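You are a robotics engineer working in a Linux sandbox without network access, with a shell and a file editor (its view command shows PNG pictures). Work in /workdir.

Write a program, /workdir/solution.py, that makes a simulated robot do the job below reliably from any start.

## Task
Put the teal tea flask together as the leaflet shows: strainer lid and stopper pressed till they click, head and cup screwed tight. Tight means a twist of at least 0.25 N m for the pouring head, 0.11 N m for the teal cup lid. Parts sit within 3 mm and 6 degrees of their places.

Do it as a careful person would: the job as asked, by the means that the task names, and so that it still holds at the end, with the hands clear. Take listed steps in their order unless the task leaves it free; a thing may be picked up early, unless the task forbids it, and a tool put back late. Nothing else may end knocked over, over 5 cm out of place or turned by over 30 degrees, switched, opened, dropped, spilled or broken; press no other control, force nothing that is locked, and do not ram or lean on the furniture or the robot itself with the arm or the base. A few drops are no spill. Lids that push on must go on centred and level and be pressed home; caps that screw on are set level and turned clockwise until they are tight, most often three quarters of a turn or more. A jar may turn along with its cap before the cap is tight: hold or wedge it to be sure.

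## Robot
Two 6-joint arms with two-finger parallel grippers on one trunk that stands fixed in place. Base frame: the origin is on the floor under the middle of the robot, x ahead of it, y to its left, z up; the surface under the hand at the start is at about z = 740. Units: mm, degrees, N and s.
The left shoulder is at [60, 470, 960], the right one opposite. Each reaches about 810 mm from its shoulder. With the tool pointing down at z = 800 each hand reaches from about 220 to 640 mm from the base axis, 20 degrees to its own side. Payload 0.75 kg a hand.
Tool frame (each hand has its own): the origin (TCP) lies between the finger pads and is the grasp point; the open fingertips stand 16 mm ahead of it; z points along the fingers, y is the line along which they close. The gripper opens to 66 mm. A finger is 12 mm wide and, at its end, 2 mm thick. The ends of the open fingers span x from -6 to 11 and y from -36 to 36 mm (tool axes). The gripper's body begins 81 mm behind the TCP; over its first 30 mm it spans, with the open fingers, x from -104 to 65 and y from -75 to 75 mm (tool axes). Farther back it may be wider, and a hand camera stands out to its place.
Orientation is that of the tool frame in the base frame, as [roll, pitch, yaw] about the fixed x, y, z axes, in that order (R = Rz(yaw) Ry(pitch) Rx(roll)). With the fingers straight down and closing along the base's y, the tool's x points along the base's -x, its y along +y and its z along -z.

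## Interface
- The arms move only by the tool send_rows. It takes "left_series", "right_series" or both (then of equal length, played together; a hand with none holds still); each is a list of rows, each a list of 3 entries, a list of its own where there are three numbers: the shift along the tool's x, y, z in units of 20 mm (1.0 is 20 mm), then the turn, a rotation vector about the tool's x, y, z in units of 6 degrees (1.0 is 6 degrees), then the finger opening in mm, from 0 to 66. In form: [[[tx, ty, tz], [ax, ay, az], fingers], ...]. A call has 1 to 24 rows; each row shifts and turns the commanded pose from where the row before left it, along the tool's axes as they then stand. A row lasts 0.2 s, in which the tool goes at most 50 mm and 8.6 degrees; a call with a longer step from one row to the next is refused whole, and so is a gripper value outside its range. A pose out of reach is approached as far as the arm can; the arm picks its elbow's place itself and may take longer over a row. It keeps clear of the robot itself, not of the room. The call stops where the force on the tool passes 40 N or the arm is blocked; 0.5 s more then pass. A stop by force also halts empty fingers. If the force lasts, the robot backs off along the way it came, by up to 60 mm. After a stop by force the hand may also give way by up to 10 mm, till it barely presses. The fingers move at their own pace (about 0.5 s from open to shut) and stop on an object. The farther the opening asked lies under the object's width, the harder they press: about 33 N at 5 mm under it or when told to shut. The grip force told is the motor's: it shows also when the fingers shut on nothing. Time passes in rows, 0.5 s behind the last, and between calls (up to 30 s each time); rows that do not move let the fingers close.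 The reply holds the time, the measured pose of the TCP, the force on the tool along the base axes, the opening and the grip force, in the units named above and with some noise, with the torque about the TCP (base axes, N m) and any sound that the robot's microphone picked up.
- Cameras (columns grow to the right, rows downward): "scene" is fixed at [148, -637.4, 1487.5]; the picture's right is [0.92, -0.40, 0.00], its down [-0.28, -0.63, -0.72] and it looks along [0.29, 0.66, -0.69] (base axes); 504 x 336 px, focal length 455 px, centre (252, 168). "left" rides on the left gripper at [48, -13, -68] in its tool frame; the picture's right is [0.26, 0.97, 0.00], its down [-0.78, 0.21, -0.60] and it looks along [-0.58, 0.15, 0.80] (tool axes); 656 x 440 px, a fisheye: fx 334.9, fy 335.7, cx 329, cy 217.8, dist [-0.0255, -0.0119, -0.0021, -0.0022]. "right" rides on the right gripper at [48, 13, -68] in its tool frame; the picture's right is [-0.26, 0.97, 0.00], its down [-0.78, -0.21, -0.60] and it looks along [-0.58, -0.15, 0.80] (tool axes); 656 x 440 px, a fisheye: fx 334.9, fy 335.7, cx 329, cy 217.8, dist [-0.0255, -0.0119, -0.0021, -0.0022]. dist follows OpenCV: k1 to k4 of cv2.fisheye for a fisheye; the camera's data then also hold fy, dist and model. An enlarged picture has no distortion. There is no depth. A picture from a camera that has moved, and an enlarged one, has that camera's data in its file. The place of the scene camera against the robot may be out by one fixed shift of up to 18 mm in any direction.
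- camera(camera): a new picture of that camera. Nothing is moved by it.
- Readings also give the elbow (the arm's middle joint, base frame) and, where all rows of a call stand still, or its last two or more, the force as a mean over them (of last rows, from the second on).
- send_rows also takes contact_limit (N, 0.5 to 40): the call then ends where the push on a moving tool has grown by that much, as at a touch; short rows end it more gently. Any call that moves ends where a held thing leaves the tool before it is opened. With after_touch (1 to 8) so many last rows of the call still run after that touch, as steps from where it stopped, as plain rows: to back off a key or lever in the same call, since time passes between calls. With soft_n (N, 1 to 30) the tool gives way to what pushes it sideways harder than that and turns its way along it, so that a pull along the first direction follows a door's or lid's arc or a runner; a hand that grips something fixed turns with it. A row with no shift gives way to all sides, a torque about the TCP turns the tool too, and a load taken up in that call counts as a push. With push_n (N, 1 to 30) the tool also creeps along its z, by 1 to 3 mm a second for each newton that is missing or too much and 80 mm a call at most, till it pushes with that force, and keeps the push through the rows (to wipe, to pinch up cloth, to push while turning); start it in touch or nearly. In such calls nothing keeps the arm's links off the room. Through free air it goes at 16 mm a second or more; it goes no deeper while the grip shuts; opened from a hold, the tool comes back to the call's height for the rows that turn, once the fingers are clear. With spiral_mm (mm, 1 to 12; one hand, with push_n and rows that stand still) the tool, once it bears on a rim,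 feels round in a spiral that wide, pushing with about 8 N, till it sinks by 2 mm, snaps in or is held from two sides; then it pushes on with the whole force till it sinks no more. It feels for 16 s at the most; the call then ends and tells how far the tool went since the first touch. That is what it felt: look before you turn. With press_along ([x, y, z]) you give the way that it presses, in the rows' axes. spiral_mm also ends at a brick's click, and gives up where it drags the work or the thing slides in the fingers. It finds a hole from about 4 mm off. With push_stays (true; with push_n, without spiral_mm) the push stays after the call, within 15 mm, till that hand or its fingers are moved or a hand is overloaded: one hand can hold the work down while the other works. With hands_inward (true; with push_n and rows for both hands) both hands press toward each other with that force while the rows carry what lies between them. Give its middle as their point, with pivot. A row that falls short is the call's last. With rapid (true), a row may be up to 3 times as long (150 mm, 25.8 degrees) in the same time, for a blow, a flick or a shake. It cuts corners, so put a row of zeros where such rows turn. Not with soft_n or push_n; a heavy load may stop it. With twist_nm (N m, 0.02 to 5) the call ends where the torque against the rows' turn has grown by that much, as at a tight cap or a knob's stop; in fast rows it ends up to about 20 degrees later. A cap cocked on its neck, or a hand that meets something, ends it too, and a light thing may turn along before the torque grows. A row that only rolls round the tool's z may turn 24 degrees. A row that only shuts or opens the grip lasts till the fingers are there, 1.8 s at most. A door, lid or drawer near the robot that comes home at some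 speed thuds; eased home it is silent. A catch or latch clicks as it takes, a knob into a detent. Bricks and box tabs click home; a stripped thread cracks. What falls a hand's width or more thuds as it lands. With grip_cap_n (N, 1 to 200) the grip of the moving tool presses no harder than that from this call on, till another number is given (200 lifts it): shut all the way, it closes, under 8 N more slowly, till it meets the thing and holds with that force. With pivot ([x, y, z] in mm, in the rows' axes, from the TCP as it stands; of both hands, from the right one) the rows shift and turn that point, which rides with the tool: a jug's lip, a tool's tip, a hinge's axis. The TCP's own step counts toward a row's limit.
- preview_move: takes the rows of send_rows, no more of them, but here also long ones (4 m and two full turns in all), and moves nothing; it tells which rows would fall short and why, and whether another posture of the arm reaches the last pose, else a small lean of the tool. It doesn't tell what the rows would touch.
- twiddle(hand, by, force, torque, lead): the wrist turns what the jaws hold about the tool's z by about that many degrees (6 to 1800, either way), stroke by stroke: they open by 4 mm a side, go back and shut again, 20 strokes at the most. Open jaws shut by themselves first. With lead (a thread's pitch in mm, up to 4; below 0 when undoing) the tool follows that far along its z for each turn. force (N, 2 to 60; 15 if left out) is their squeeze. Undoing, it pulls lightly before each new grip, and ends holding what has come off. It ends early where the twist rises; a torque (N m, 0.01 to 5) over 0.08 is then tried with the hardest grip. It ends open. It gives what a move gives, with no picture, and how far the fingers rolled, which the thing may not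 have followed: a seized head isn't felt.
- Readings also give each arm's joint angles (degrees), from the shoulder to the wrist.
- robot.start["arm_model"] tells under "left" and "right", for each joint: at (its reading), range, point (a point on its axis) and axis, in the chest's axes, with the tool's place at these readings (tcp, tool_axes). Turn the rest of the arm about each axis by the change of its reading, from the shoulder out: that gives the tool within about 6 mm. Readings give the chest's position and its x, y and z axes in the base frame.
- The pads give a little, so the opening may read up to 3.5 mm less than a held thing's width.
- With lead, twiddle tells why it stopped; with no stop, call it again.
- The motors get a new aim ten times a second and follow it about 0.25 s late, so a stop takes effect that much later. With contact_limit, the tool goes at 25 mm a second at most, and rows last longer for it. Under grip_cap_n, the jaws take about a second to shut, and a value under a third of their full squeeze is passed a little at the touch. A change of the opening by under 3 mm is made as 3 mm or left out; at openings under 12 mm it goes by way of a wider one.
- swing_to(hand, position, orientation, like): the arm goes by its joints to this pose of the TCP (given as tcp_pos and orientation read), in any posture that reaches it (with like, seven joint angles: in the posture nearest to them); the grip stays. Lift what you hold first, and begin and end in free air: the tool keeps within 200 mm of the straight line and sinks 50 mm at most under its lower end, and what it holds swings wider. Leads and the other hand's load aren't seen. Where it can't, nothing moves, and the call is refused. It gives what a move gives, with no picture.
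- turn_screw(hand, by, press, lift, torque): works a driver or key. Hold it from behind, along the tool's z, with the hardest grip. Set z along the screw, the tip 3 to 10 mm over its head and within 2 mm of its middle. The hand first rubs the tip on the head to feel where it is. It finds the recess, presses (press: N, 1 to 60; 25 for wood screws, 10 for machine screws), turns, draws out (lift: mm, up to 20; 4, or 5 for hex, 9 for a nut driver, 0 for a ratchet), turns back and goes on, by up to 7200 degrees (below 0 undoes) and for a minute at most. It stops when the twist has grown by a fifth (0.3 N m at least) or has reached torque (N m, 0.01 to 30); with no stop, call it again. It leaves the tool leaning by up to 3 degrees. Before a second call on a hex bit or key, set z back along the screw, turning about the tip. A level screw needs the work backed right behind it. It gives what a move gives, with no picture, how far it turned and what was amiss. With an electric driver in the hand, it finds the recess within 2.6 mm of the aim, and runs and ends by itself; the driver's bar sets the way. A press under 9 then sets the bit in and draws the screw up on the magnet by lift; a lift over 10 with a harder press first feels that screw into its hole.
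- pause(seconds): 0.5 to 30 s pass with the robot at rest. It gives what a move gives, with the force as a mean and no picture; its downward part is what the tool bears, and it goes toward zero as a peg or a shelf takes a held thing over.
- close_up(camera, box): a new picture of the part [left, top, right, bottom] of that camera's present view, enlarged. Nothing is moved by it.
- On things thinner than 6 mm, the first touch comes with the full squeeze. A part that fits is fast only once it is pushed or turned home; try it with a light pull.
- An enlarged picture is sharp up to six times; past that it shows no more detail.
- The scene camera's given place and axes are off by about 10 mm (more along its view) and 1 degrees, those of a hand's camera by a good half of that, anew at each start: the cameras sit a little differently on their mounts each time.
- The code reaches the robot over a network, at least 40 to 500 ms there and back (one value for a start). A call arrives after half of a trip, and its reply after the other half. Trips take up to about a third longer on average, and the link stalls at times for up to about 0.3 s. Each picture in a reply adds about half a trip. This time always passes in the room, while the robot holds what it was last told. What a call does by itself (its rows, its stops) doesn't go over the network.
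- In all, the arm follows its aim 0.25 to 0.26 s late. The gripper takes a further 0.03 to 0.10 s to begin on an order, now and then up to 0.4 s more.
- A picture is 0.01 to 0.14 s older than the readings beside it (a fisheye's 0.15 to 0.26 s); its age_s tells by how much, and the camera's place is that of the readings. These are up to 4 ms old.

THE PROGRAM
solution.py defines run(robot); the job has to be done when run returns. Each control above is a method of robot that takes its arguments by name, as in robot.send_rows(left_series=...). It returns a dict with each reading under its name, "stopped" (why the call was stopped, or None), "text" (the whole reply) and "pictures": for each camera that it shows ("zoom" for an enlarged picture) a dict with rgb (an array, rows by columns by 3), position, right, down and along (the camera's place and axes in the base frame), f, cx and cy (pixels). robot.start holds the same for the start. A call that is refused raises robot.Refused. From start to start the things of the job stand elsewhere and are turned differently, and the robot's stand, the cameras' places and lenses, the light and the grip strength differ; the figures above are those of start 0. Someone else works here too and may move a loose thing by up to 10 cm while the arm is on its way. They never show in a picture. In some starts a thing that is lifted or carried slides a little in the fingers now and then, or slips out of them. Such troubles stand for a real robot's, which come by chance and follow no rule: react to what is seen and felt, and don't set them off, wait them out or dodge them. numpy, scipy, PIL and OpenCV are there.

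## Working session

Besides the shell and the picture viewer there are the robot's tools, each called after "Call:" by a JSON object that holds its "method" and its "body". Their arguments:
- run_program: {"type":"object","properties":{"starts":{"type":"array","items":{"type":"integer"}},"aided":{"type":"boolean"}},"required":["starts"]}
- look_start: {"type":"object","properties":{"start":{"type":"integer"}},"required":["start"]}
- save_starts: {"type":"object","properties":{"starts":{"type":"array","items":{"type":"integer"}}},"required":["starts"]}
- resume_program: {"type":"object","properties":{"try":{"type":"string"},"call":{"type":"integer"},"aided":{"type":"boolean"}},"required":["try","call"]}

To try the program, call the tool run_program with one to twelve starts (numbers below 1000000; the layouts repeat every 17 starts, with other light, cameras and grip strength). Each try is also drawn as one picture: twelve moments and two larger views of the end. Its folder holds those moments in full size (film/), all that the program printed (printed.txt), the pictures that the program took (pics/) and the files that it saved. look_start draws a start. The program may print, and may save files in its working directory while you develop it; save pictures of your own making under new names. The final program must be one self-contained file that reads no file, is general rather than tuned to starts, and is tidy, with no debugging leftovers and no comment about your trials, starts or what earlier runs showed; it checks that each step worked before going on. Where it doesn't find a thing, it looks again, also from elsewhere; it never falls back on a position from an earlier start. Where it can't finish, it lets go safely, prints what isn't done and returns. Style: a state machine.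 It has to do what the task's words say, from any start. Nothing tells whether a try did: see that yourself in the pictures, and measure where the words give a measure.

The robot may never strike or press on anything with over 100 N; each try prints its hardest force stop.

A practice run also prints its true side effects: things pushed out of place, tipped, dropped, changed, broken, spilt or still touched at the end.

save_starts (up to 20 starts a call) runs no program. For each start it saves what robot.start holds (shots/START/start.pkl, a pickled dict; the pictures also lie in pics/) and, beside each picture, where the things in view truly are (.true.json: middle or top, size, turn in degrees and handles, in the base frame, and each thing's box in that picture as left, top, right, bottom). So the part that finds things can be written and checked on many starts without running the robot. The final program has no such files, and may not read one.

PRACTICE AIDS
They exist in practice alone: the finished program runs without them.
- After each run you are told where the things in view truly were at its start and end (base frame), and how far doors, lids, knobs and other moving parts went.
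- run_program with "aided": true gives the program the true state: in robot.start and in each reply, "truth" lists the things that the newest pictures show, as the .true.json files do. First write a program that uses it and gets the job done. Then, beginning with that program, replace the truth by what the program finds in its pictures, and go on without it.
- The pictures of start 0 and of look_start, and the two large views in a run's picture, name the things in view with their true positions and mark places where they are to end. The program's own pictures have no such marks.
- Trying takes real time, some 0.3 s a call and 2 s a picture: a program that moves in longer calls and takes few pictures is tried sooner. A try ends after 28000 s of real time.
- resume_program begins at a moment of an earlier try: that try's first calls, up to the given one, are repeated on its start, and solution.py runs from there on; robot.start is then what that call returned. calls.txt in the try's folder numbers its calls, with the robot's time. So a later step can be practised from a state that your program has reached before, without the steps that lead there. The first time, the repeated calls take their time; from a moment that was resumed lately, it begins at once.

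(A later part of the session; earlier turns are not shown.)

```bash
cd /workdir && wc -l src/* dev/*.py && ls runs
```

```text
   114 src/a_base.py
   294 src/b_vision.py
   254 src/c_arm.py
   135 src/d_bench.py
   130 src/e_plan.py
   485 src/f_job.py
    13 src/y_run.py
    56 dev/base0.py
    10 dev/build.py
    37 dev/calshape.py
    61 dev/calshape1.py
    16 dev/det2.py
    66 dev/devlog.py
    23 dev/expA.py
    32 dev/expB.py
    39 dev/expC.py
    31 dev/expD.py
    20 dev/expE.py
    26 dev/expF.py
    16 dev/expG.py
    27 dev/expH.py
    13 dev/expI.py
    12 dev/expJ.py
    25 dev/expK.py
    28 dev/fing0.py
    75 dev/fing1.py
    22 dev/fit1.py
    29 dev/fit2.py
    33 dev/fit3.py
    96 dev/kin.py
    15 dev/loop1.py
    14 dev/mont.py
    26 dev/off.py
    19 dev/plan1.py
    20 dev/shapes0.py
    19 dev/shapes1.py
    13 dev/show.py
   123 dev/vis0.py
  2467 total
002_start0
003_start0
004_start0
005_start0
005_start3
005_start5
006_start1
006_start13
006_start9
007_start0
007_start13
007_start2
007_start7
008_start3
009_start2
009_start21
009_start3
010_start3
011_start3
012_start3
013_start3
014_start0
014_start1
014_start10
014_start13
014_start14
014_start15
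014_start3
014_start8
015_start0
016_start12
016_start3
017_start12
017_start22
017_start9
018_start0
018_start3
019_start3
020_start3
021_start3
022_start3
023_start3
```

```bash
cd /workdir && cat src/a_base.py src/c_arm.py
```

```text
"""Puts the tea flask together with two arms, guided by the two hand cameras.

Units are mm, degrees and N. Positions are in the base frame unless named otherwise.
"""
from collections import namedtuple

import cv2
import numpy as np
from scipy.ndimage import gaussian_filter1d
from scipy.spatial import ConvexHull
from scipy.spatial.transform import Rotation

TABLE = 740.0
UP = np.array([0.0, 0.0, 1.0])
CIRCLE = np.array([[np.cos(a), np.sin(a), 0] for a in np.radians(np.arange(0, 360, 20))])


class Trouble(Exception):
    """A step has not worked; the state machine decides what comes next."""


class Stopped(Trouble):
    """The robot has cut a move short."""


# ---------------------------------------------------------------- kinematics

SIGN = {"left": 1, "right": -1}
SHOULDER = {side: np.array([60.0, 470.0 * sign, 960.0]) for side, sign in SIGN.items()}
FLANGE = np.array([[0.0, 0, 1], [0, 1, 0], [-1, 0, 0]])
JOINT_LOW = np.array([-170, -98, 22, -170, -100, -168])
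JOINT_HIGH = np.array([170, 66, 165, 170, 120, 168])


def unit(v):
    return v / np.linalg.norm(v, axis=-1, keepdims=True)


def turn(vector):
    return Rotation.from_rotvec(vector).as_matrix()


def spin(axis, degrees):
    """Rotation about the x (0), y (1) or z (2) axis."""
    c, s = np.cos(np.radians(degrees)), np.sin(np.radians(degrees))
    i, j = (axis + 1) % 3, (axis + 2) % 3
    matrix = np.eye(3)
    matrix[i, i], matrix[j, j], matrix[i, j], matrix[j, i] = c, c, -s, s
    return matrix


def heading(v):
    return np.degrees(np.arctan2(v[1], v[0]))


def wrap(degrees):
    return (degrees + 180) % 360 - 180


def tilt(axis):
    return np.degrees(np.arccos(np.clip(axis[2], -1, 1)))


def leaning(yaw, pitch):
    """Tool axes with the fingers down and then swung by pitch toward the heading yaw."""
    return spin(2, yaw) @ spin(1, -pitch) @ np.diag([-1.0, 1, -1])


def chain(side, q):
    """The TCP, the tool's axes, and a point and the axis of each joint."""
    shoulder = SHOULDER[side]
    waist = spin(2, q[0])
    upper = waist @ spin(1, q[1])
    fore = upper @ spin(1, q[2] - 90)
    rolled = fore @ spin(0, q[3])
    hand = rolled @ spin(1, q[4])
    elbow = shoulder + upper @ [60, 0, 300]
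    wrist = elbow + 300 * fore[:, 0]
    points = np.array([shoulder, shoulder, elbow, wrist, wrist, wrist])
    axes = np.array([UP, waist[:, 1], waist[:, 1], fore[:, 0], rolled[:, 1], hand[:, 0]])
    return wrist + 200 * hand[:, 0], hand @ spin(0, q[5]) @ FLANGE, points, axes


def forward(side, q):
    return chain(side, q)[:2]


def jacobian(side, q, point=None):
    """How a point that rides with the tool moves, in mm for each radian of the joints."""
    tcp, _, points, axes = chain(side, q)
    return np.cross(axes, (tcp if point is None else point) - points).T


def inverse(side, p, R, roll):
    """Joint angles with the elbow up and the forearm nearest to this roll, or None out of reach."""
    wrist = p - 200 * R[:, 2] - SHOULDER[side]
    out, distance, upper = np.hypot(*wrist[:2]), np.linalg.norm(wrist), np.hypot(60, 300)
    cosine = (upper ** 2 + distance ** 2 - 300 ** 2) / (2 * upper * distance)
    if abs(cosine) > 1:
        return None
    rise = np.arctan2(wrist[2], out) + np.arccos(cosine)
    q0, q1 = heading(wrist), np.degrees(np.arctan2(300, 60) - rise)
    q2 = 90 - q1 - heading([out - upper * np.cos(rise), wrist[2] - upper * np.sin(rise)])
    M = (spin(2, q0) @ spin(1, q1 + q2 - 90)).T @ R @ FLANGE.T
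    q3, q4, q5 = heading([-M[2, 0], M[1, 0]]), tilt(M[::-1, 0]), heading([M[0, 2], M[0, 1]])
    if abs(wrap(q3 - roll)) > 90:
        q3, q4, q5 = wrap(q3 + 180), -q4, wrap(q5 + 180)
    return np.array([q0, q1, q2, q3, q4, q5])


def gravity_levers(side, q):
    """Level distance in metres by which the TCP overhangs each joint."""
    return -jacobian(side, q)[2] / 1000


# ---------------------------------------------------------------------- arms

OPEN = 66.0
TIPS = np.array([3.3, 0.0, 16.0])       # the point between the fingertips, in the tool frame
STIFFNESS = np.array([100.0, 280, 230, 80, 100, 10])    # N m for each radian
CAMERA_PLACE = {side: np.array([47.5, -12.5 * sign, -67.25]) for side, sign in SIGN.items()}
CAMERA_AXES = {side: Rotation.from_matrix([[0.2567 * sign, 0.9665, 0], [-0.7751, 0.206 * sign, -0.5973],
                                           [-0.5773, 0.1531 * sign, 0.802]]).as_matrix()
               for side, sign in SIGN.items()}
# One finger, y counted from its gripping face: the corners of its tip, then points farther back.
FINGER = np.array([[8.0, 0, 15.95], [8.45, 1.85, 15.7], [-1.4, -0.1, 15.7], [-21.3, 5.55, -40],
                   [17.8, 22.3, -30], [17.1, 5.0, -30], [-1.4, 1.85, 15.7], [-21.3, 26, -40]])
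FINGER_ROOT = np.array([[x, y, z] for x, z in ((17, -30), (34, -48), (34, -75), (-32, -75), (-21, -40))
                        for y in (8, 33)], float)


def finger_points(points, which, opening):
    return (points + [0, opening / 2, 0]) * [1, which, 1]


def finger_edges(opening):
    """Points on the outlines of both fingers, with tangents that have the finger on one side."""
    points, tangents = [], []
    for which in (-1, 1):
        corners = finger_points(FINGER, which, opening)
        for a, b, first, last, count, way in ((0, 2, 0.1, 0.9, 14, 1), (2, 3, 0.02, 0.8, 30, 1),
                                              (1, 4, 0.03, 0.8, 26, -1)):
            line = corners[b] - corners[a]
            points.append(corners[a] + np.linspace(first, last, count)[:, None] * line)
            tangents.append(np.tile(unit(line) * way * which, (count, 1)))
    return np.vstack(points), np.vstack(tangents)


def lag(side, q, ways):
    """By how much the joints stay off their aims after moving the given ways (-1, 0 or 1)."""
    lever = gravity_levers(side, q)
    sag = np.array([0, 0.08 + 2.9 * lever[1], 0.25, 0, 0.05 + 1.7 * lever[4], 0])
    friction = np.array([0.12, 0.42 + 1.3 * lever[1], 0.3, 0.18, 0.2, 0.2])
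    return sag - friction * ways


class Arm:
    """One arm with its camera. Poses are true ones: the readings less the errors learnt so far."""

    def __init__(self, robot, side):
        self.robot, self.side = robot, side
        self.errors = np.zeros(11)      # six joint offsets, three sags, two leans of the tool
        self.mount = np.zeros(6)        # how the camera sits off its given place
        self.grip, self.ways, self.snapped = OPEN, np.zeros(6), False
        self.lens = robot.start["pictures"][side]
        self.read(robot.start)
        self.aim = self.q.copy()

    def read(self, reply):
        q = np.delete(reply[self.side + "_joint angles"], 2) * self.mirror()
        rates = np.radians(jacobian(self.side, q))
        miss = reply[self.side + "_tcp_pos"] - forward(self.side, q)[0]
        self.q = q + rates.T @ np.linalg.solve(rates @ rates.T + 4 * np.eye(3), miss)
        self.width = reply[self.side + "_gripper_width"]
        self.force = np.array(reply.get(self.side + "_mean force", reply[self.side + "_contact_force"]))  #D
        self.twist = -forward(self.side, self.q)[1][:, 2] @ reply[self.side + "_torque"]
        self.snapped |= any(word in str(reply.get("heard")) for word in ("snap", "click"))
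        if reply.get("heard"): log("   HEARD", reply["heard"])  #D
        self.reply = reply  #D

    def call(self, control, **arguments):
        """Uses a control of the robot that moves this arm."""
        try:
            reply = control(**arguments)
        except self.robot.Refused as refusal:
            raise Trouble(f"the {self.side} arm refused a move: {refusal}") from None
        self.read(reply)
        if reply["stopped"]:
            log("   STOP", self.side, reply["stopped"], self.force, self.width)  #D
            self.aim, self.ways = self.q.copy(), np.zeros(6)
            raise Stopped(f"the {self.side} arm was {reply['stopped']}")

    def mirror(self):
        return np.array([-SIGN[self.side], 1, 1, -SIGN[self.side], 1, -SIGN[self.side]])

    def offsets(self, q):
        offsets = self.errors[:6].copy()
        offsets[[1, 2, 4]] += self.errors[6:9] * gravity_levers(self.side, q)[[1, 2, 4]]
        return offsets

    def pose(self, q=None):
        q = self.q if q is None else q
        p, R = forward(self.side, q + self.offsets(q))
        return p, R @ turn(np.radians([*self.errors[9:], 0]))

    def solve(self, p, R, roll=0.0):
        """The joint readings at which the tool truly has this pose, or None."""
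        q = inverse(self.side, p, R @ turn(-np.radians([*self.errors[9:], 0])), roll)
        if q is None:
            return None
        q = q - self.offsets(q)
        return q if ((q > JOINT_LOW) & (q < JOINT_HIGH)).all() else None

    def joints_for(self, p, R, roll=0.0):
        q = self.solve(p, R, roll)
        if q is None:
            raise Trouble(f"a pose is out of the {self.side} arm's reach")
        return q

    # moving

    def send(self, aims, rest=0, **options):
        """Plays joint aims as rows, then rests for so many rows."""
        rows = []
        for aim in aims:
            (p0, R0), (p1, R1) = forward(self.side, self.aim), forward(self.side, aim)
            angle = Rotation.from_matrix(R0.T @ R1).magnitude()
            count = int(max(np.linalg.norm(p1 - p0) / 40, np.degrees(angle) / 7.5)) + 1
            for between in np.linspace(self.aim, aim, count + 1)[1:]:
                p1, R1 = forward(self.side, between)
                roll = Rotation.from_matrix(R0.T @ R1).as_rotvec(degrees=True)
                rows.append([(R0.T @ (p1 - p0) / 20).tolist(), (roll / 6).tolist(), self.grip])
                p0, R0 = p1, R1
            self.aim = np.array(aim)
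        self.play(rows + [[[0, 0, 0], [0, 0, 0], self.grip]] * rest, **options)

    def play(self, rows, **options):
        for first in range(0, len(rows), 24):
            self.call(self.robot.send_rows, **{self.side + "_series": rows[first:first + 24]}, **options)

    def swing(self, q):
        """Goes through free air by the joints; this also makes the aim known again after a stop."""
        ways = np.sign(q - self.q) * (np.abs(q - self.q) > 0.5)
        aim = q - lag(self.side, q, ways)
        p, R = forward(self.side, aim)
        self.call(self.robot.swing_to, hand=self.side, position=p.tolist(),
                  orientation=Rotation.from_matrix(R).as_euler("xyz", degrees=True).tolist(),
                  like=np.insert(aim * self.mirror(), 2, 0).tolist())
        self.aim, self.ways = aim, ways

    def roll(self, degrees, pace, lead=0.0, rest=0, **options):
        """Turns the tool clockwise about its z by so many degrees a row, and follows a thread's lead."""
        count, (p, R) = int(abs(degrees) / pace) + 1, forward(self.side, self.aim)
        advance = lead * degrees / 360
        aim = inverse(self.side, p + advance * R[:, 2], R @ spin(2, degrees), self.aim[3])
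        self.aim = self.aim + [0, 0, 0, 0, 0, degrees] if aim is None else aim
        self.play([[[0, 0, advance / count / 20], [0, 0, degrees / count / 6], self.grip]] * count
                  + [[[0, 0, 0], [0, 0, 0], self.grip]] * rest, **options)

    def glide(self, p, R, step=12.0, rest=2):
        """Goes in a straight line; each joint's aim leads by that joint's friction."""
        p0, R0 = self.pose()
        roll = Rotation.from_matrix(R0.T @ R).as_rotvec()
        count = int(max(np.linalg.norm(p - p0) / step, np.degrees(np.linalg.norm(roll)) / 6)) + 1
        path = [self.q]
        for share in np.linspace(0, 1, count + 1)[1:]:
            path.append(self.joints_for(p0 + (p - p0) * share, R0 @ turn(roll * share), path[-1][3]))
        ways = np.clip(np.diff(path, axis=0) * count / 0.4, -1, 1)
        aims = [q - lag(self.side, q, w) for q, w in zip(path, [ways[0], *ways])]
        self.ways = ways[-1]
        self.send(aims, rest)
        if np.linalg.norm(self.pose()[0] - p) > 18:
            self.aim = self.q.copy()
            raise Trouble(f"the {self.side} hand has fallen short of its place")

    def settle(self, p, R, point, across, along):
        """Nudges the lighter joints till a point that rides with the tool is where this pose has it."""
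        weights = 1 / np.array([across / 2, across / 2, along, 0.4, 0.4, 2]) ** 2
        stiffness = 1 / np.array([0.2, 1e-3, 0.5, 0.3, 0.5, 1e-3]) ** 2
        for attempt in range(14):
            now_p, now_R = self.pose()
            miss = np.r_[p + R @ point - now_p - now_R @ point, Rotation.from_matrix(R @ now_R.T).as_rotvec(degrees=True)]
            log("      settle", miss)  #D
            if max(np.hypot(*miss[:2]) / across, abs(miss[2]) / along) < 1 + 0.12 * attempt:
                return
            if np.linalg.norm(miss[:3]) > max(14 - 2 * attempt, 6):
                break
            rates = np.vstack([np.radians(jacobian(self.side, self.q, now_p + now_R @ point)), chain(self.side, self.q)[3].T])
            step = np.linalg.solve(rates.T * weights @ rates + np.diag(stiffness), rates.T * weights @ miss)
            ways = np.where(np.abs(step) > 0.03, np.sign(step), self.ways)
            turnabout = lag(self.side, self.q, ways) - lag(self.side, self.q, self.ways)
            self.ways = ways
            self.send([self.aim + 0.8 * step - 0.5 * turnabout], 5)
        raise Trouble(f"the {self.side} hand doesn't get to its place")

    def pressing(self, force, point):
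        """How far the aims must lead for a point of the tool to press straight down with this force."""
        p, R = self.pose()
        return np.degrees(-force * jacobian(self.side, self.q, p + R @ point)[2] / 1000 / STIFFNESS)

    def set_grip(self, opening, force=200):
        self.grip = float(opening)
        self.send([], 1, grip_cap_n=force)

    # looking

    def view(self, picture, screens=()):
        """Gives a picture of this arm's camera its true place, with the fingers as screens."""
        given_R = np.array([picture["right"], picture["down"], picture["along"]]).T @ CAMERA_AXES[self.side]
        given_R = Rotation.from_matrix(given_R).as_matrix()
        (read_p, read_R), (true_p, true_R) = forward(self.side, self.q), self.pose()
        fix = true_R @ read_R.T
        p = true_p + fix @ (picture["position"] - given_R @ CAMERA_PLACE[self.side] - read_p)
        view = self.view_from(p, fix @ given_R, picture, screens)
        view.arm, view.q = self, self.q.copy()
        view.screens += [Block(finger_points(piece, which, self.width) @ view.R.T + p)
                         for piece in (FINGER, FINGER_ROOT) for which in (-1, 1)]
        return view

    def view_from(self, p, R, picture, screens=()):
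        view = View(picture, p + R @ (CAMERA_PLACE[self.side] + self.mount[:3]),
                    CAMERA_AXES[self.side] @ turn(self.mount[3:]).T @ R.T, screens)
        view.p, view.R = p, R
        return view

    def overview(self):
        return self.view(self.robot.camera(camera=self.side)["pictures"][self.side])

    def look(self, solids, margin, screens=()):
        """An enlarged picture of the solids with so much room round them."""
        wide = self.view_from(*self.pose(), self.lens)
        pixels = wide.project(np.vstack([s.at(z) + (s.shape.radius + margin) * CIRCLE for s in solids
                                         for z in (-margin / 2, s.shape.height + margin / 2)]))
        size = np.array(wide.image.shape[1::-1])
        low = np.clip(pixels.min(0), [50, 0], size - [110, 60])
        high = np.clip(pixels.max(0), low + 60, size - [50, 0])
        box = [int(v) for v in (*low, *high)]
        return self.view(self.robot.close_up(camera=self.side, box=box)["pictures"]["zoom"], screens)

    def find_fingertips(self, pictures):
        """Learns how the camera sits on its mount from pictures of the fingers at known openings."""
        self.mount = np.zeros(6)
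        steps = np.arange(-22.5, 23, 1.5)
        shifts = np.stack(np.meshgrid(steps, steps, steps), -1).reshape(-1, 3)
        votes = 0
        for picture, opening in pictures:
            view, (points, tangents) = self.view_from(np.zeros(3), np.eye(3), picture), finger_edges(opening)
            grey = cv2.GaussianBlur(np.log(picture["rgb"].sum(2, dtype=np.float32) + 30), (0, 0), view.f / 130)
            slope = np.dstack([cv2.Sobel(grey, cv2.CV_32F, *d) for d in ((1, 0), (0, 1))]) * view.f / 1040
            for point, tangent in zip(points[::2], tangents[::2]):
                pixels, _, across = view.trace(point - shifts, tangent)
                inside = view.inside(pixels)
                found = slope[tuple((pixels * inside[:, None]).round().astype(int).T[::-1])]
                size = np.linalg.norm(found, axis=1) + 1e-6
                votes = votes + inside * (-(found * across).sum(1) / size).clip(0) ** 8 * size / (size + 0.1)
        self.mount[:3] = shifts[votes.argmax()]
        prior = 1 / np.array([8, 8, 8, 0.008, 0.008, 0.008]) ** 2
        for reach, width in ((10, 4), (6, 2), (4, 1), (3, 0.7)):
            found = []
            for picture, opening in pictures:
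                view, (points, tangents) = self.view_from(np.zeros(3), np.eye(3), picture), finger_edges(opening)
                shown = view.shows(points)
                motions = [*-np.eye(3), *(np.cross(points[shown] - view.eye, axis) for axis in np.eye(3))]
                found.append(view.edges(points[shown], tangents[shown], motions, reach))
            motion, score = snap(*(np.vstack(part) for part in zip(*found)), width, prior, self.mount)
            self.mount += motion
        return score
```

```bash
cd /workdir && cat src/f_job.py src/y_run.py
```

```text
# ----------------------------------------------------------------------- job

# Poses of the left hand from which the table is searched: x, y, z, yaw and pitch.
LOOKOUTS = [(400, 420, 1060, -90, -12), (400, 170, 1050, -110, 0), (350, 210, 1050, 70, 0), (290, 200, 1050, -15, -12),
            (490, 340, 1040, 0, -10), (450, 130, 1040, -160, 0), (330, 20, 1020, -60, 0)]
ROLL_AXIS = np.array([0.7, 0, TIPS[2]])
TRIES = 5       # troubles at one step of the job before it is given up


class Job:
    """The state machine: each state is a method that returns the next one, or raises Trouble."""

    def __init__(self, robot):
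        self.robot = robot
        self.arms = [Arm(robot, side) for side in SIGN]
        self.marks, self.pairs = {}, []
        self.levels = {name: REST_TOP if name in (SEAL, CARRY_RING) else TABLE for name in PARTS}
        self.station, self.rest, self.loop = None, [], None
        self.step, self.troubles, self.fastened = 0, 0, False
        self.arm, self.pitch = self.arms[0], 0
        self.held = None        # the part in the fingers, in the tool frame
        self.top = None         # the part that has been laid on the flask

    # what is known

    @property
    def name(self):
        return ORDER[self.step]

    @property
    def part(self):
        return PARTS[self.name]

    @property
    def other(self):
        return self.arms[1 - self.arms.index(self.arm)]

    def flask(self):
        return Solid(stack(self.step), self.marks[FLASK].solid.foot)

    def waiting(self, step):
        return [self.marks[name].solid for name in ORDER[step + 1:] if name in self.marks]

    def posts(self, step):
        """The parts that wait for later steps, and the rest of the rings, as upright posts."""
        posts = [[*s.foot[:2], s.shape.radius, s.foot[2] + s.shape.height] for s in self.waiting(step)]
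        return posts if ORDER[step] in (SEAL, CARRY_RING) else posts + self.rest

    def rate(self, station):
        """How well the whole job would go with the flask at this station."""
        scores = []
        for step, name in enumerate(ORDER):
            if step or station is not self.marks[FLASK].solid.foot:
                posts = self.posts(step) + flask_posts(step, station)
                scores.append(choose_grip(self.arms, step, self.marks[name].solid, posts, station, self.loop).score)
            if name in CAPS:
                scores.append(choose_hold(self.arms, station, self.posts(step)).score)
        return sum(score - 30 for score in scores) + 2 * min(scores)

    def note(self, name, view, solid, untouched=True):
        """Takes a sighting of a standing part into the calibration, and gives the part's place after that."""
        sighting = Sighting(view, solid)
        if name in (SEAL, CARRY_RING):
            self.levels[name] = min(TABLE, REST_TOP, key=lambda level: abs(level - solid.foot[2]))
        foot = sighting.foot_on(self.levels[name])
        if not untouched or np.linalg.norm(foot - self.marks[name].solid.foot) > 11:
            self.marks[name] = Mark(solid.shape, foot, self.levels[name])
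        self.pairs.append((sighting, self.marks[name]))
        calibrate(self.arms, self.pairs, (8, 3, 3))
        log("   note", name, "score %.2f" % solid.score, sighting.terms(self.marks[name])[0], solid.foot, tilt(solid.axis))  #D
        return sighting.seen.carried(*view.arm.pose(view.q))

    def measure(self, arm, solid, span, slack, screens=()):
        """Looks closely at a solid that should be within span of this place."""
        view = arm.look([solid], span + 4, screens)
        found = locate(view, solid, span, slack)
        shot(view, [found], "%.2f" % found.score)  #D
        keep(self, view, found)  #D
        if found.score < (0.45 if isinstance(solid.shape, Stack) else 0.6):
            raise Trouble("a part isn't where it was last seen")
        return view, found

    def measure_held(self):
        """Finds the part in the fingers, also if it has slid or swung there."""
        expected = self.held.carried(*self.arm.pose())
        view = self.arm.look([expected], 14)
        found = locate(view, expected, 6, 4)
        if found.score < 0.8:
            pinch = view.p + view.R @ (TIPS - [0, 0, 3])
            swings = [view.R @ spin(1, angle) @ view.R.T for angle in range(-24, 25, 8)]
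            found = max(found, *(locate(view, expected.carried(pinch - swing @ pinch + slide * view.R[:, 2], swing), 8, 6)
                                 for swing in swings for slide in (0, 8)), key=lambda solid: solid.score)
        shot(view, [found], "held %.2f" % found.score)  #D
        keep(self, view, found)  #D
        log("   held %.2f" % found.score, found.within(view.p, view.R).foot, found.within(view.p, view.R).axis, self.arm.width, "moved", found.foot - expected.foot)  #D
        if found.score < 0.6:
            raise Trouble(f"the {self.name} isn't to be seen in the fingers")
        self.held = found.within(view.p, view.R)

    # getting about

    def over(self, arm, p, R, height):
        """A reachable place at this height over p, drawn toward the shoulder as far as needed."""
        inward = unit((SHOULDER[arm.side] - p) * [1, 1, 0])
        for pull in range(0, 150, 10):
            place = np.r_[p[:2], max(p[2], height)] + pull * inward
            if arm.solve(place - 8 * inward, R) is not None:
                return place
        raise Trouble(f"the {arm.side} arm can't rise there")

    def rise(self, arm, height):
        p, R = arm.pose()
        if p[2] < height - 5:
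            arm.glide(self.over(arm, p, R, height), R, step=25)

    def park(self, arm):
        q = arm.joints_for(np.array([290, 430 * SIGN[arm.side], 1030.0]), leaning(0, 0))
        if np.abs(q - arm.q).max() > 5:
            self.rise(arm, 985)
            arm.swing(q)

    def travel(self, p, R):
        """Takes the working hand and its load to a pose, over the top of everything."""
        arm = self.arm
        tallest = max(stack(self.step).height if self.step or not self.held else 60,
                      self.top.at(self.top.shape.height)[2] - TABLE if self.top else 0)
        height = TABLE + tallest + 30 + (np.linalg.norm(self.held.foot) if self.held else 20)
        self.rise(arm, height)
        high = self.over(arm, p, R, height)
        arm.swing(arm.joints_for(high, R))
        if np.linalg.norm(high - p) > 3:
            arm.glide(p, R, step=20)
        arm.send([], 2)

    def pose_for(self, foot, dip=0.0):
        """The tool's pose that has the held part upright with its underside here; dip lowers a ring's far side."""
        R = outward(self.arm, foot, self.pitch)
        for _ in range(2):
            R = turn(np.cross(R @ self.held.axis, unit(UP + dip * R[:, 1] * SIGN[self.arm.side]))) @ R
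        return foot - R @ self.held.foot, R

    def let_go(self):
        arm = self.arm
        arm.set_grip(min(self.part.width + 16, OPEN))
        self.held = None
        p, R = arm.pose()
        arm.glide(self.over(arm, p + (self.part.entry - self.part.letgo + 30) * UP, R, 0), R)

    def set_down(self, place):
        self.travel(*self.pose_for(place + 70 * UP))
        self.measure_held()
        self.arm.glide(*self.pose_for(place + 8 * UP), rest=3)
        self.arm.glide(*self.pose_for(place - 3 * UP), step=3, rest=3)
        self.let_go()

    def come_over(self, opening, height, point):
        """Brings a point of the upright working hand to this height on the part that lies on the flask."""
        arm, R = self.arm, outward(self.arm, self.station, 0)
        arm.set_grip(OPEN)
        self.travel(self.top.at(self.top.shape.height + 18) - R @ point, R)
        self.top = self.measure(arm, self.top, 8, 1.5)[1]
        arm.set_grip(opening)
        p = self.top.at(height) - R @ point
        arm.glide(p, R, step=8, rest=3)
        arm.settle(p, R, point, 0.7, 1.8)
        return p, R

    def clear_hands(self):
        """Opens both hands, backs them off the way their fingers point, the upright one first, and parks them."""
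        for arm in sorted(self.arms, key=lambda arm: arm.pose()[1][2, 2]):
            p, R = arm.pose()
            if p[2] < 980:
                arm.set_grip(min(arm.width + 16, OPEN))
                arm.glide(self.over(arm, p - (75 if tilt(-R[:, 2]) > 60 else 35) * R[:, 2], R, 0), R)
            self.park(arm)
        self.held = None

    # states

    def prepare(self):
        """Learns how each camera sits on its hand."""
        for arm in self.arms:
            self.park(arm)
            if self.troubles:
                arm.roll(30 * self.troubles, 20, rest=2)
            pictures = []
            for opening in (30, OPEN):
                arm.set_grip(opening)
                reply = self.robot.close_up(camera=arm.side, box=[160, 90, 500, 330])
                pictures.append((reply["pictures"]["zoom"], arm.width))
            if arm.find_fingertips(pictures) < 0.7:
                raise Trouble(f"the {arm.side} camera doesn't show the fingertips clearly")
        return self.survey

    def survey(self):
        """Finds the flask and the loose parts from several sides, and with them the errors of the arms' readings."""
        shapes = {**{name: SHAPES[name] for name in ORDER[self.step:]}, FLASK: stack(self.step)}
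        detections, earlier = {name: [] for name in shapes}, self.pairs
        for lookouts in (LOOKOUTS[:4], LOOKOUTS[4:]):
            for arm in self.arms:
                sign = SIGN[arm.side]
                arm.set_grip(OPEN)
                for x, y, z, yaw, pitch in lookouts:
                    yaw += 12 * (self.troubles % 3)
                    arm.swing(arm.joints_for(np.array([x, y * sign, z], float), leaning(yaw * sign, pitch)))
                    arm.send([], 2)
                    view = arm.overview()
                    keep(self, view, None)  #D
                    for name, views in detections.items():
                        views.append([Sighting(view, s) for s in detect(view, name, shapes[name], self.levels[name])])
                self.park(arm)
            for reach in (70, 25, 8):
                chosen = agree(detections, self.levels, reach)
                self.marks = {name: Mark(shapes[name], foot, self.levels[name]) for name, (foot, _) in chosen.items()}
                self.pairs = earlier + [(s, self.marks[name]) for name, (_, group) in chosen.items() for s in group]
                calibrate(self.arms, self.pairs, (30, 10, 5, 3, 3))
            log("survey", {k: (len(g), *f[:2].round().tolist()) for k, (f, g) in chosen.items()})  #D
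            if len(chosen) == len(shapes) and min(len(group) for _, group in chosen.values()) > 1:
                break
        missing = [name for name in shapes if name not in self.marks]
        if missing and (not self.step or missing != [self.name]):
            raise Trouble("not found: " + ", ".join(missing))
        if not self.step:
            return self.plan
        self.station = self.marks[FLASK].solid.foot
        self.top = None
        return self.inspect if missing else self.take

    def plan(self):
        """Chooses where the flask is put together."""
        flask, seal, ring = (self.marks[name].solid.foot for name in (FLASK, SEAL, CARRY_RING))
        self.loop = unit((ring - seal) * [1, 1, 0])
        self.rest = [[*(seal + self.loop * along)[:2], 21, REST_TOP + 6] for along in range(-15, 135, 20)]
        self.station = max([flask, *free_places(self.posts(0), 55)[:24]], key=self.rate)
        log("station", self.station, self.rate(self.station), [arm.errors for arm in self.arms])  #D
        return self.advance if self.station is flask else self.take

    def advance(self):
        self.step, self.troubles, self.fastened, self.top = self.step + 1, 0, False, None
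        log("==", ORDER[self.step:][:1])  #D
        return self.take if self.step < len(ORDER) else self.finish

    def take(self):
        """Takes this step's part from the table, or off the flask if it lies there badly."""
        name, part, solid = self.name, self.part, self.top or self.marks[self.name].solid
        posts = self.posts(self.step) + ([] if self.top else flask_posts(self.step, self.station))
        _, arm, R, self.pitch = choose_grip(self.arms, self.step, solid, posts, self.station, self.loop)
        if arm is None:
            raise Trouble(f"no hand has room to take the {name}")
        log("   grip", name, arm.side, "score %.0f yaw %.0f pitch %d" % (_, heading(-R[:, 0]), self.pitch))  #D
        self.arm, point = arm, grip_point(arm, part, self.pitch)
        screens = self.waiting(self.step) + [self.flask()] * bool(self.step)
        self.park(self.other)
        arm.set_grip(min(part.width + 22, OPEN))
        self.travel(solid.at(part.tips) - R @ point - STANDOFF * R[:, 2], R)
        view, solid = self.measure(arm, solid, 14, 4 if self.top else 1, screens)
        if name == CARRY_RING:
            self.loop = loop_direction(arm.overview(), solid)
            log("   loop", heading(self.loop), R[:, 1] @ self.loop)  #D
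            if abs(R[:, 1] @ self.loop) > 0.6:
                raise Trouble("the carry ring's loop is in the fingers' way")
        if not self.top:
            solid = self.note(name, view, solid, not self.troubles)
        p = solid.at(part.tips) - R @ point - (solid.shape.height - part.tips + 12) * R[:, 2]
        arm.glide(p, R, rest=3)
        arm.settle(p, R, TIPS, 1.5, 3)
        solid = self.measure(arm, solid, 4, 1, screens)[1]
        p = solid.at(part.tips) - R @ point
        arm.glide(p, R, step=6, rest=3)
        arm.settle(p, R, TIPS, 1.5, 0.6 if part.wall else 1.2)
        held = solid.within(*arm.pose())
        arm.set_grip(0, part.grip)
        log("   gripped", arm.width, arm.reply[arm.side + "_grasp_force"], held.foot, held.axis)  #D
        if not self.grips_part():
            raise Trouble(f"the fingers didn't close on the {name}")
        self.held, self.top = held.moved([0, point[1] - held.middle[1], 0]), None
        arm.glide(self.over(arm, p + 70 * UP, R, 0), R)
        return self.align if self.step else self.place_flask

    def grips_part(self):
        return max(self.part.width - 4.5, 1.5) < self.arm.width < self.part.width + 2

    def place_flask(self):
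        self.set_down(self.station)
        self.marks[FLASK] = Mark(SHAPES[FLASK], self.station, TABLE)
        return self.advance

    def align(self):
        """Measures the held part and the flask in one pose, and brings the part over its place."""
        arm, part, flask = self.arm, self.part, self.flask()
        dip = 0.07 * (self.name == SEAL)
        p, R = self.pose_for(flask.at(flask.shape.height + 25), dip)
        self.travel(p + 65 * R[:, 1] * SIGN[arm.side] - (part.tips + 25) * R[:, 2] * [1, 1, 0], R)
        self.measure_held()
        flask = self.note(FLASK, *self.measure(arm, flask, 12, 0.5, [self.held.carried(*arm.pose())]), False)
        self.station = flask.at(part.entry) - part.entry * UP
        arm.glide(*self.pose_for(self.station + (flask.shape.height + 22) * UP, dip))
        arm.glide(*self.pose_for(self.station + (part.entry + 11) * UP, dip), step=8, rest=3)
        self.measure_held()
        p, R = self.pose_for(self.station + (part.entry + 4) * UP, dip)
        arm.glide(p, R, step=4, rest=3)
        arm.settle(p, R, self.held.foot, 0.45, 2)
        return self.insert

    def insert(self):
        """Lowers the part in stages, each of which it has to follow, and lets go."""
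        arm, part = self.arm, self.part
        dip = 0.07 * (self.name == SEAL)
        first, arm.snapped = max(part.entry - 10, part.letgo), False
        for height in np.linspace(first, part.letgo, int(np.ceil((first - part.letgo) / 22)) + 1):
            before = arm.force  #D
            arm.glide(*self.pose_for(self.station + height * UP, dip), step=4, rest=3)
            short = self.held.carried(*arm.pose()).foot - self.station - height * UP
            log("   lowered", height, short, arm.force - before, arm.width)  #D
            if short[2] > 6.5:
                raise Trouble(f"the {self.name} doesn't go on")
        self.fastened = arm.snapped and self.name in CLICKS
        self.let_go()
        return self.inspect

    def inspect(self):
        """Measures how the part lies on the flask, and decides what it still needs."""
        arm, part, shape, flask = self.arm, self.part, SHAPES[self.name], self.flask()
        R = outward(arm, self.station, self.pitch)
        self.top = Solid(shape, flask.at(part.entry))
        self.travel(self.over(arm, self.top.at(shape.height + 35) + 45 * R[:, 0] * [1, 1, 0], R, 0), R)
        top = Solid(shape, flask.at(part.seat))
        view = arm.look([flask, self.top], 8)
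        fingers = view.screens
        for heights in ((part.seat, part.seat + 6, part.entry), (None,)):
            view.screens = fingers + [top]
            flask = locate(view, flask, 6, 0.5)
            view.screens = fingers + [flask]
            top = max((locate(view, top if height is None else Solid(shape, flask.at(height)), 6, 4)
                       for height in heights), key=lambda solid: solid.score)
        proud = top.foot[2] - flask.foot[2] - part.seat
        shot(view, [top], "inspect %.2f %.2f" % (flask.score, top.score))  #D
        keep(self, view, top)  #D
        log("   inspect", flask.foot, "%.2f" % flask.score, top.foot - flask.at(part.seat), "tilt", tilt(top.axis), "%.2f" % top.score, self.fastened)  #D
        if flask.score < 0.45 or top.score < 0.6:
            raise Trouble(f"the {self.name} isn't to be seen on the flask")
        self.top, self.station = top, np.r_[flask.foot[:2], TABLE]
        self.marks[FLASK] = Mark(flask.shape, flask.foot, TABLE)
        level, loose = tilt(top.axis) < 4, self.name in CLICKS or self.name in CAPS
        if level and proud < 2.3 and (self.fastened or not loose):
            return self.advance
        if self.fastened:
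            self.fastened = False
            raise Trouble(f"the {self.name} isn't home")
        if level and self.name in CLICKS and proud < 4.2:
            return self.press
        if level and self.name in CAPS and proud < 8.5:
            return self.hold
        if self.name == SEAL and proud < 17:
            return self.advance     # it is round the neck, and the carry ring takes it down
        self.troubles += 1
        return self.take if self.troubles < TRIES else self.give_up

    def press(self):
        """Presses on the part with both fingertips, harder and harder, till it clicks."""
        arm = self.arm = min(self.arms, key=lambda arm: np.linalg.norm(self.station - SHOULDER[arm.side]))
        self.park(self.other)
        opening, face = CLICKS[self.name]
        p, R = self.come_over(opening, face + 4, TIPS)
        arm.snapped, self.pitch = False, 0
        arm.glide(p - 5.5 * UP, R, step=2)
        touch = arm.aim.copy()
        try:
            for force in (8, 15, 21, 27, 33, 52):
                arm.send([touch + arm.pressing(force, TIPS)], 2)
                log("   press", force, arm.pose()[0] - p, arm.force, arm.snapped)  #D
                if arm.snapped:
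                    break
            arm.send([touch], 1)
        except Stopped:
            arm.send([], 2)
        self.fastened = arm.snapped
        arm.glide(p + 25 * UP, R)
        if not self.fastened:
            raise Trouble(f"the {self.name} hasn't clicked")
        arm.set_grip(OPEN)
        return self.inspect

    def hold(self):
        """Grips the flask's body from the side, and brings the other hand round the cap."""
        flask = self.flask()
        _, holder, R, _ = choose_hold(self.arms, flask.foot, self.posts(self.step))
        if holder is None:
            raise Trouble("no hand has room to hold the flask")
        for arm in self.arms:
            self.park(arm)
        p = flask.at(HOLD_HEIGHT) - R @ HOLD_POINT
        holder.set_grip(OPEN)
        holder.swing(holder.joints_for(p - 90 * R[:, 2] + (150 + 25 * self.troubles) * UP, R))
        holder.glide(p - 75 * R[:, 2] + 12 * UP, R, step=15, rest=4)
        flask = self.measure(holder, flask, 10, 1, [self.top])[1]
        log("   holder sees", holder.side, heading(R[:, 2]), flask.foot - self.station, flask.axis, flask.score)  #D
        p = flask.at(HOLD_HEIGHT) - R @ HOLD_POINT
        holder.glide(p - 40 * R[:, 2], R, rest=3)
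        holder.settle(p - 40 * R[:, 2], R, TIPS, 2, 3)
        holder.glide(p, R, step=10, rest=3)
        holder.settle(p, R, TIPS, 1.2, 2)
        holder.set_grip(0)
        log("   holding", holder.width, holder.force, holder.q, holder.pose()[0] - p)  #D
        if not 48 < holder.width < 54:
            raise Trouble("the fingers didn't close on the flask's body")
        self.arm, self.pitch = self.arms[1 - self.arms.index(holder)], 0
        self.come_over(OPEN, self.part.tips + 2, ROLL_AXIS)
        return self.screw

    def screw(self):
        """Runs the cap down in long strokes with a light grip, and tightens it wherever it resists."""
        arm, (tight, light, firm) = self.arm, CAPS[self.name]
        for _ in range(6):
            arm.set_grip(OPEN)
            arm.roll(-158 - arm.q[5], 22)
            arm.roll(6, 3, rest=2)
            friction = max(arm.twist, 0.04)
            log("   stroke", arm.pose()[0], "friction", arm.twist)  #D
            arm.set_grip(0, light)
            if not self.grips_part():
                raise Trouble(f"the fingers didn't close on the {self.name}")
            try:
                arm.roll(275, 12, LEAD, twist_nm=0.08)
                resists = arm.twist > friction + 0.08
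            except Stopped:
                resists = True
            log("   turned to", arm.q[5], arm.twist, arm.width, arm.force)  #D
            if resists and self.tighten(friction + 1.5 * tight + 0.03, firm):
                self.fastened = True
                self.clear_hands()
                return self.inspect
        raise Trouble(f"the {self.name} doesn't get tight")

    def tighten(self, goal, grip):
        """Turns on in small steps; true once two readings in a row show the twist at the goal."""
        arm, start, before = self.arm, self.arm.q[5], 0
        arm.set_grip(0, grip)
        for _ in range(30):
            if min(arm.twist, before) > goal:
                return True
            if arm.q[5] > min(start + 25, 160):
                break
            before = arm.twist
            arm.roll(np.clip((goal + 0.04 - before) * 6, 0.15, 2.5), 3, rest=2)
            log("   tighten", arm.q[5], "twist %.2f" % arm.twist, "goal %.2f" % goal, "holder", arm.reply[self.other.side + "_torque"][2])  #D
        return False

    def recover(self):
        """Puts a held part down in a free place, clears the hands and starts the step again with a search."""
        arm = self.arm
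        if self.held:
            arm.send([], 2)
        if self.held and self.grips_part():
            posts = self.posts(self.step) + self.rest + flask_posts(self.step, self.station)
            places = [place for place in free_places(posts, 55) if serves(arm, place, self.pitch, self.part.tips + 110)]
            if not places:
                raise Trouble(f"there is no room to put the {self.name} down")
            self.set_down(places[0])
            self.levels[self.name] = TABLE
        self.clear_hands()
        if self.troubles >= TRIES:
            return self.report
        return self.survey if self.marks else self.prepare

    def give_up(self):
        self.troubles = max(self.troubles, TRIES)
        return self.recover

    def finish(self):
        self.clear_hands()
        return self.report

    def report(self):
        left = ORDER[max(self.step, 1):]
        print("Not done: " + ", ".join(left) if left else "The flask is put together.")

    def after(self, trouble):
        """The state that follows a trouble."""
        print(f"Trouble: {trouble}")
        log("TROUBLE", trouble)  #D
        self.troubles += 1
        return self.recover if self.troubles < TRIES + 3 else self.report


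def run(robot):
    robot = _Calls(robot)  #D
    job = Job(robot)
    state = job.prepare
    if RESUME: job, state = restore(robot, RESUME)  #D
    while state:
        save(job, state)  #D
        try:
            state = state()
        except Trouble as trouble:
            state = job.after(trouble)
```

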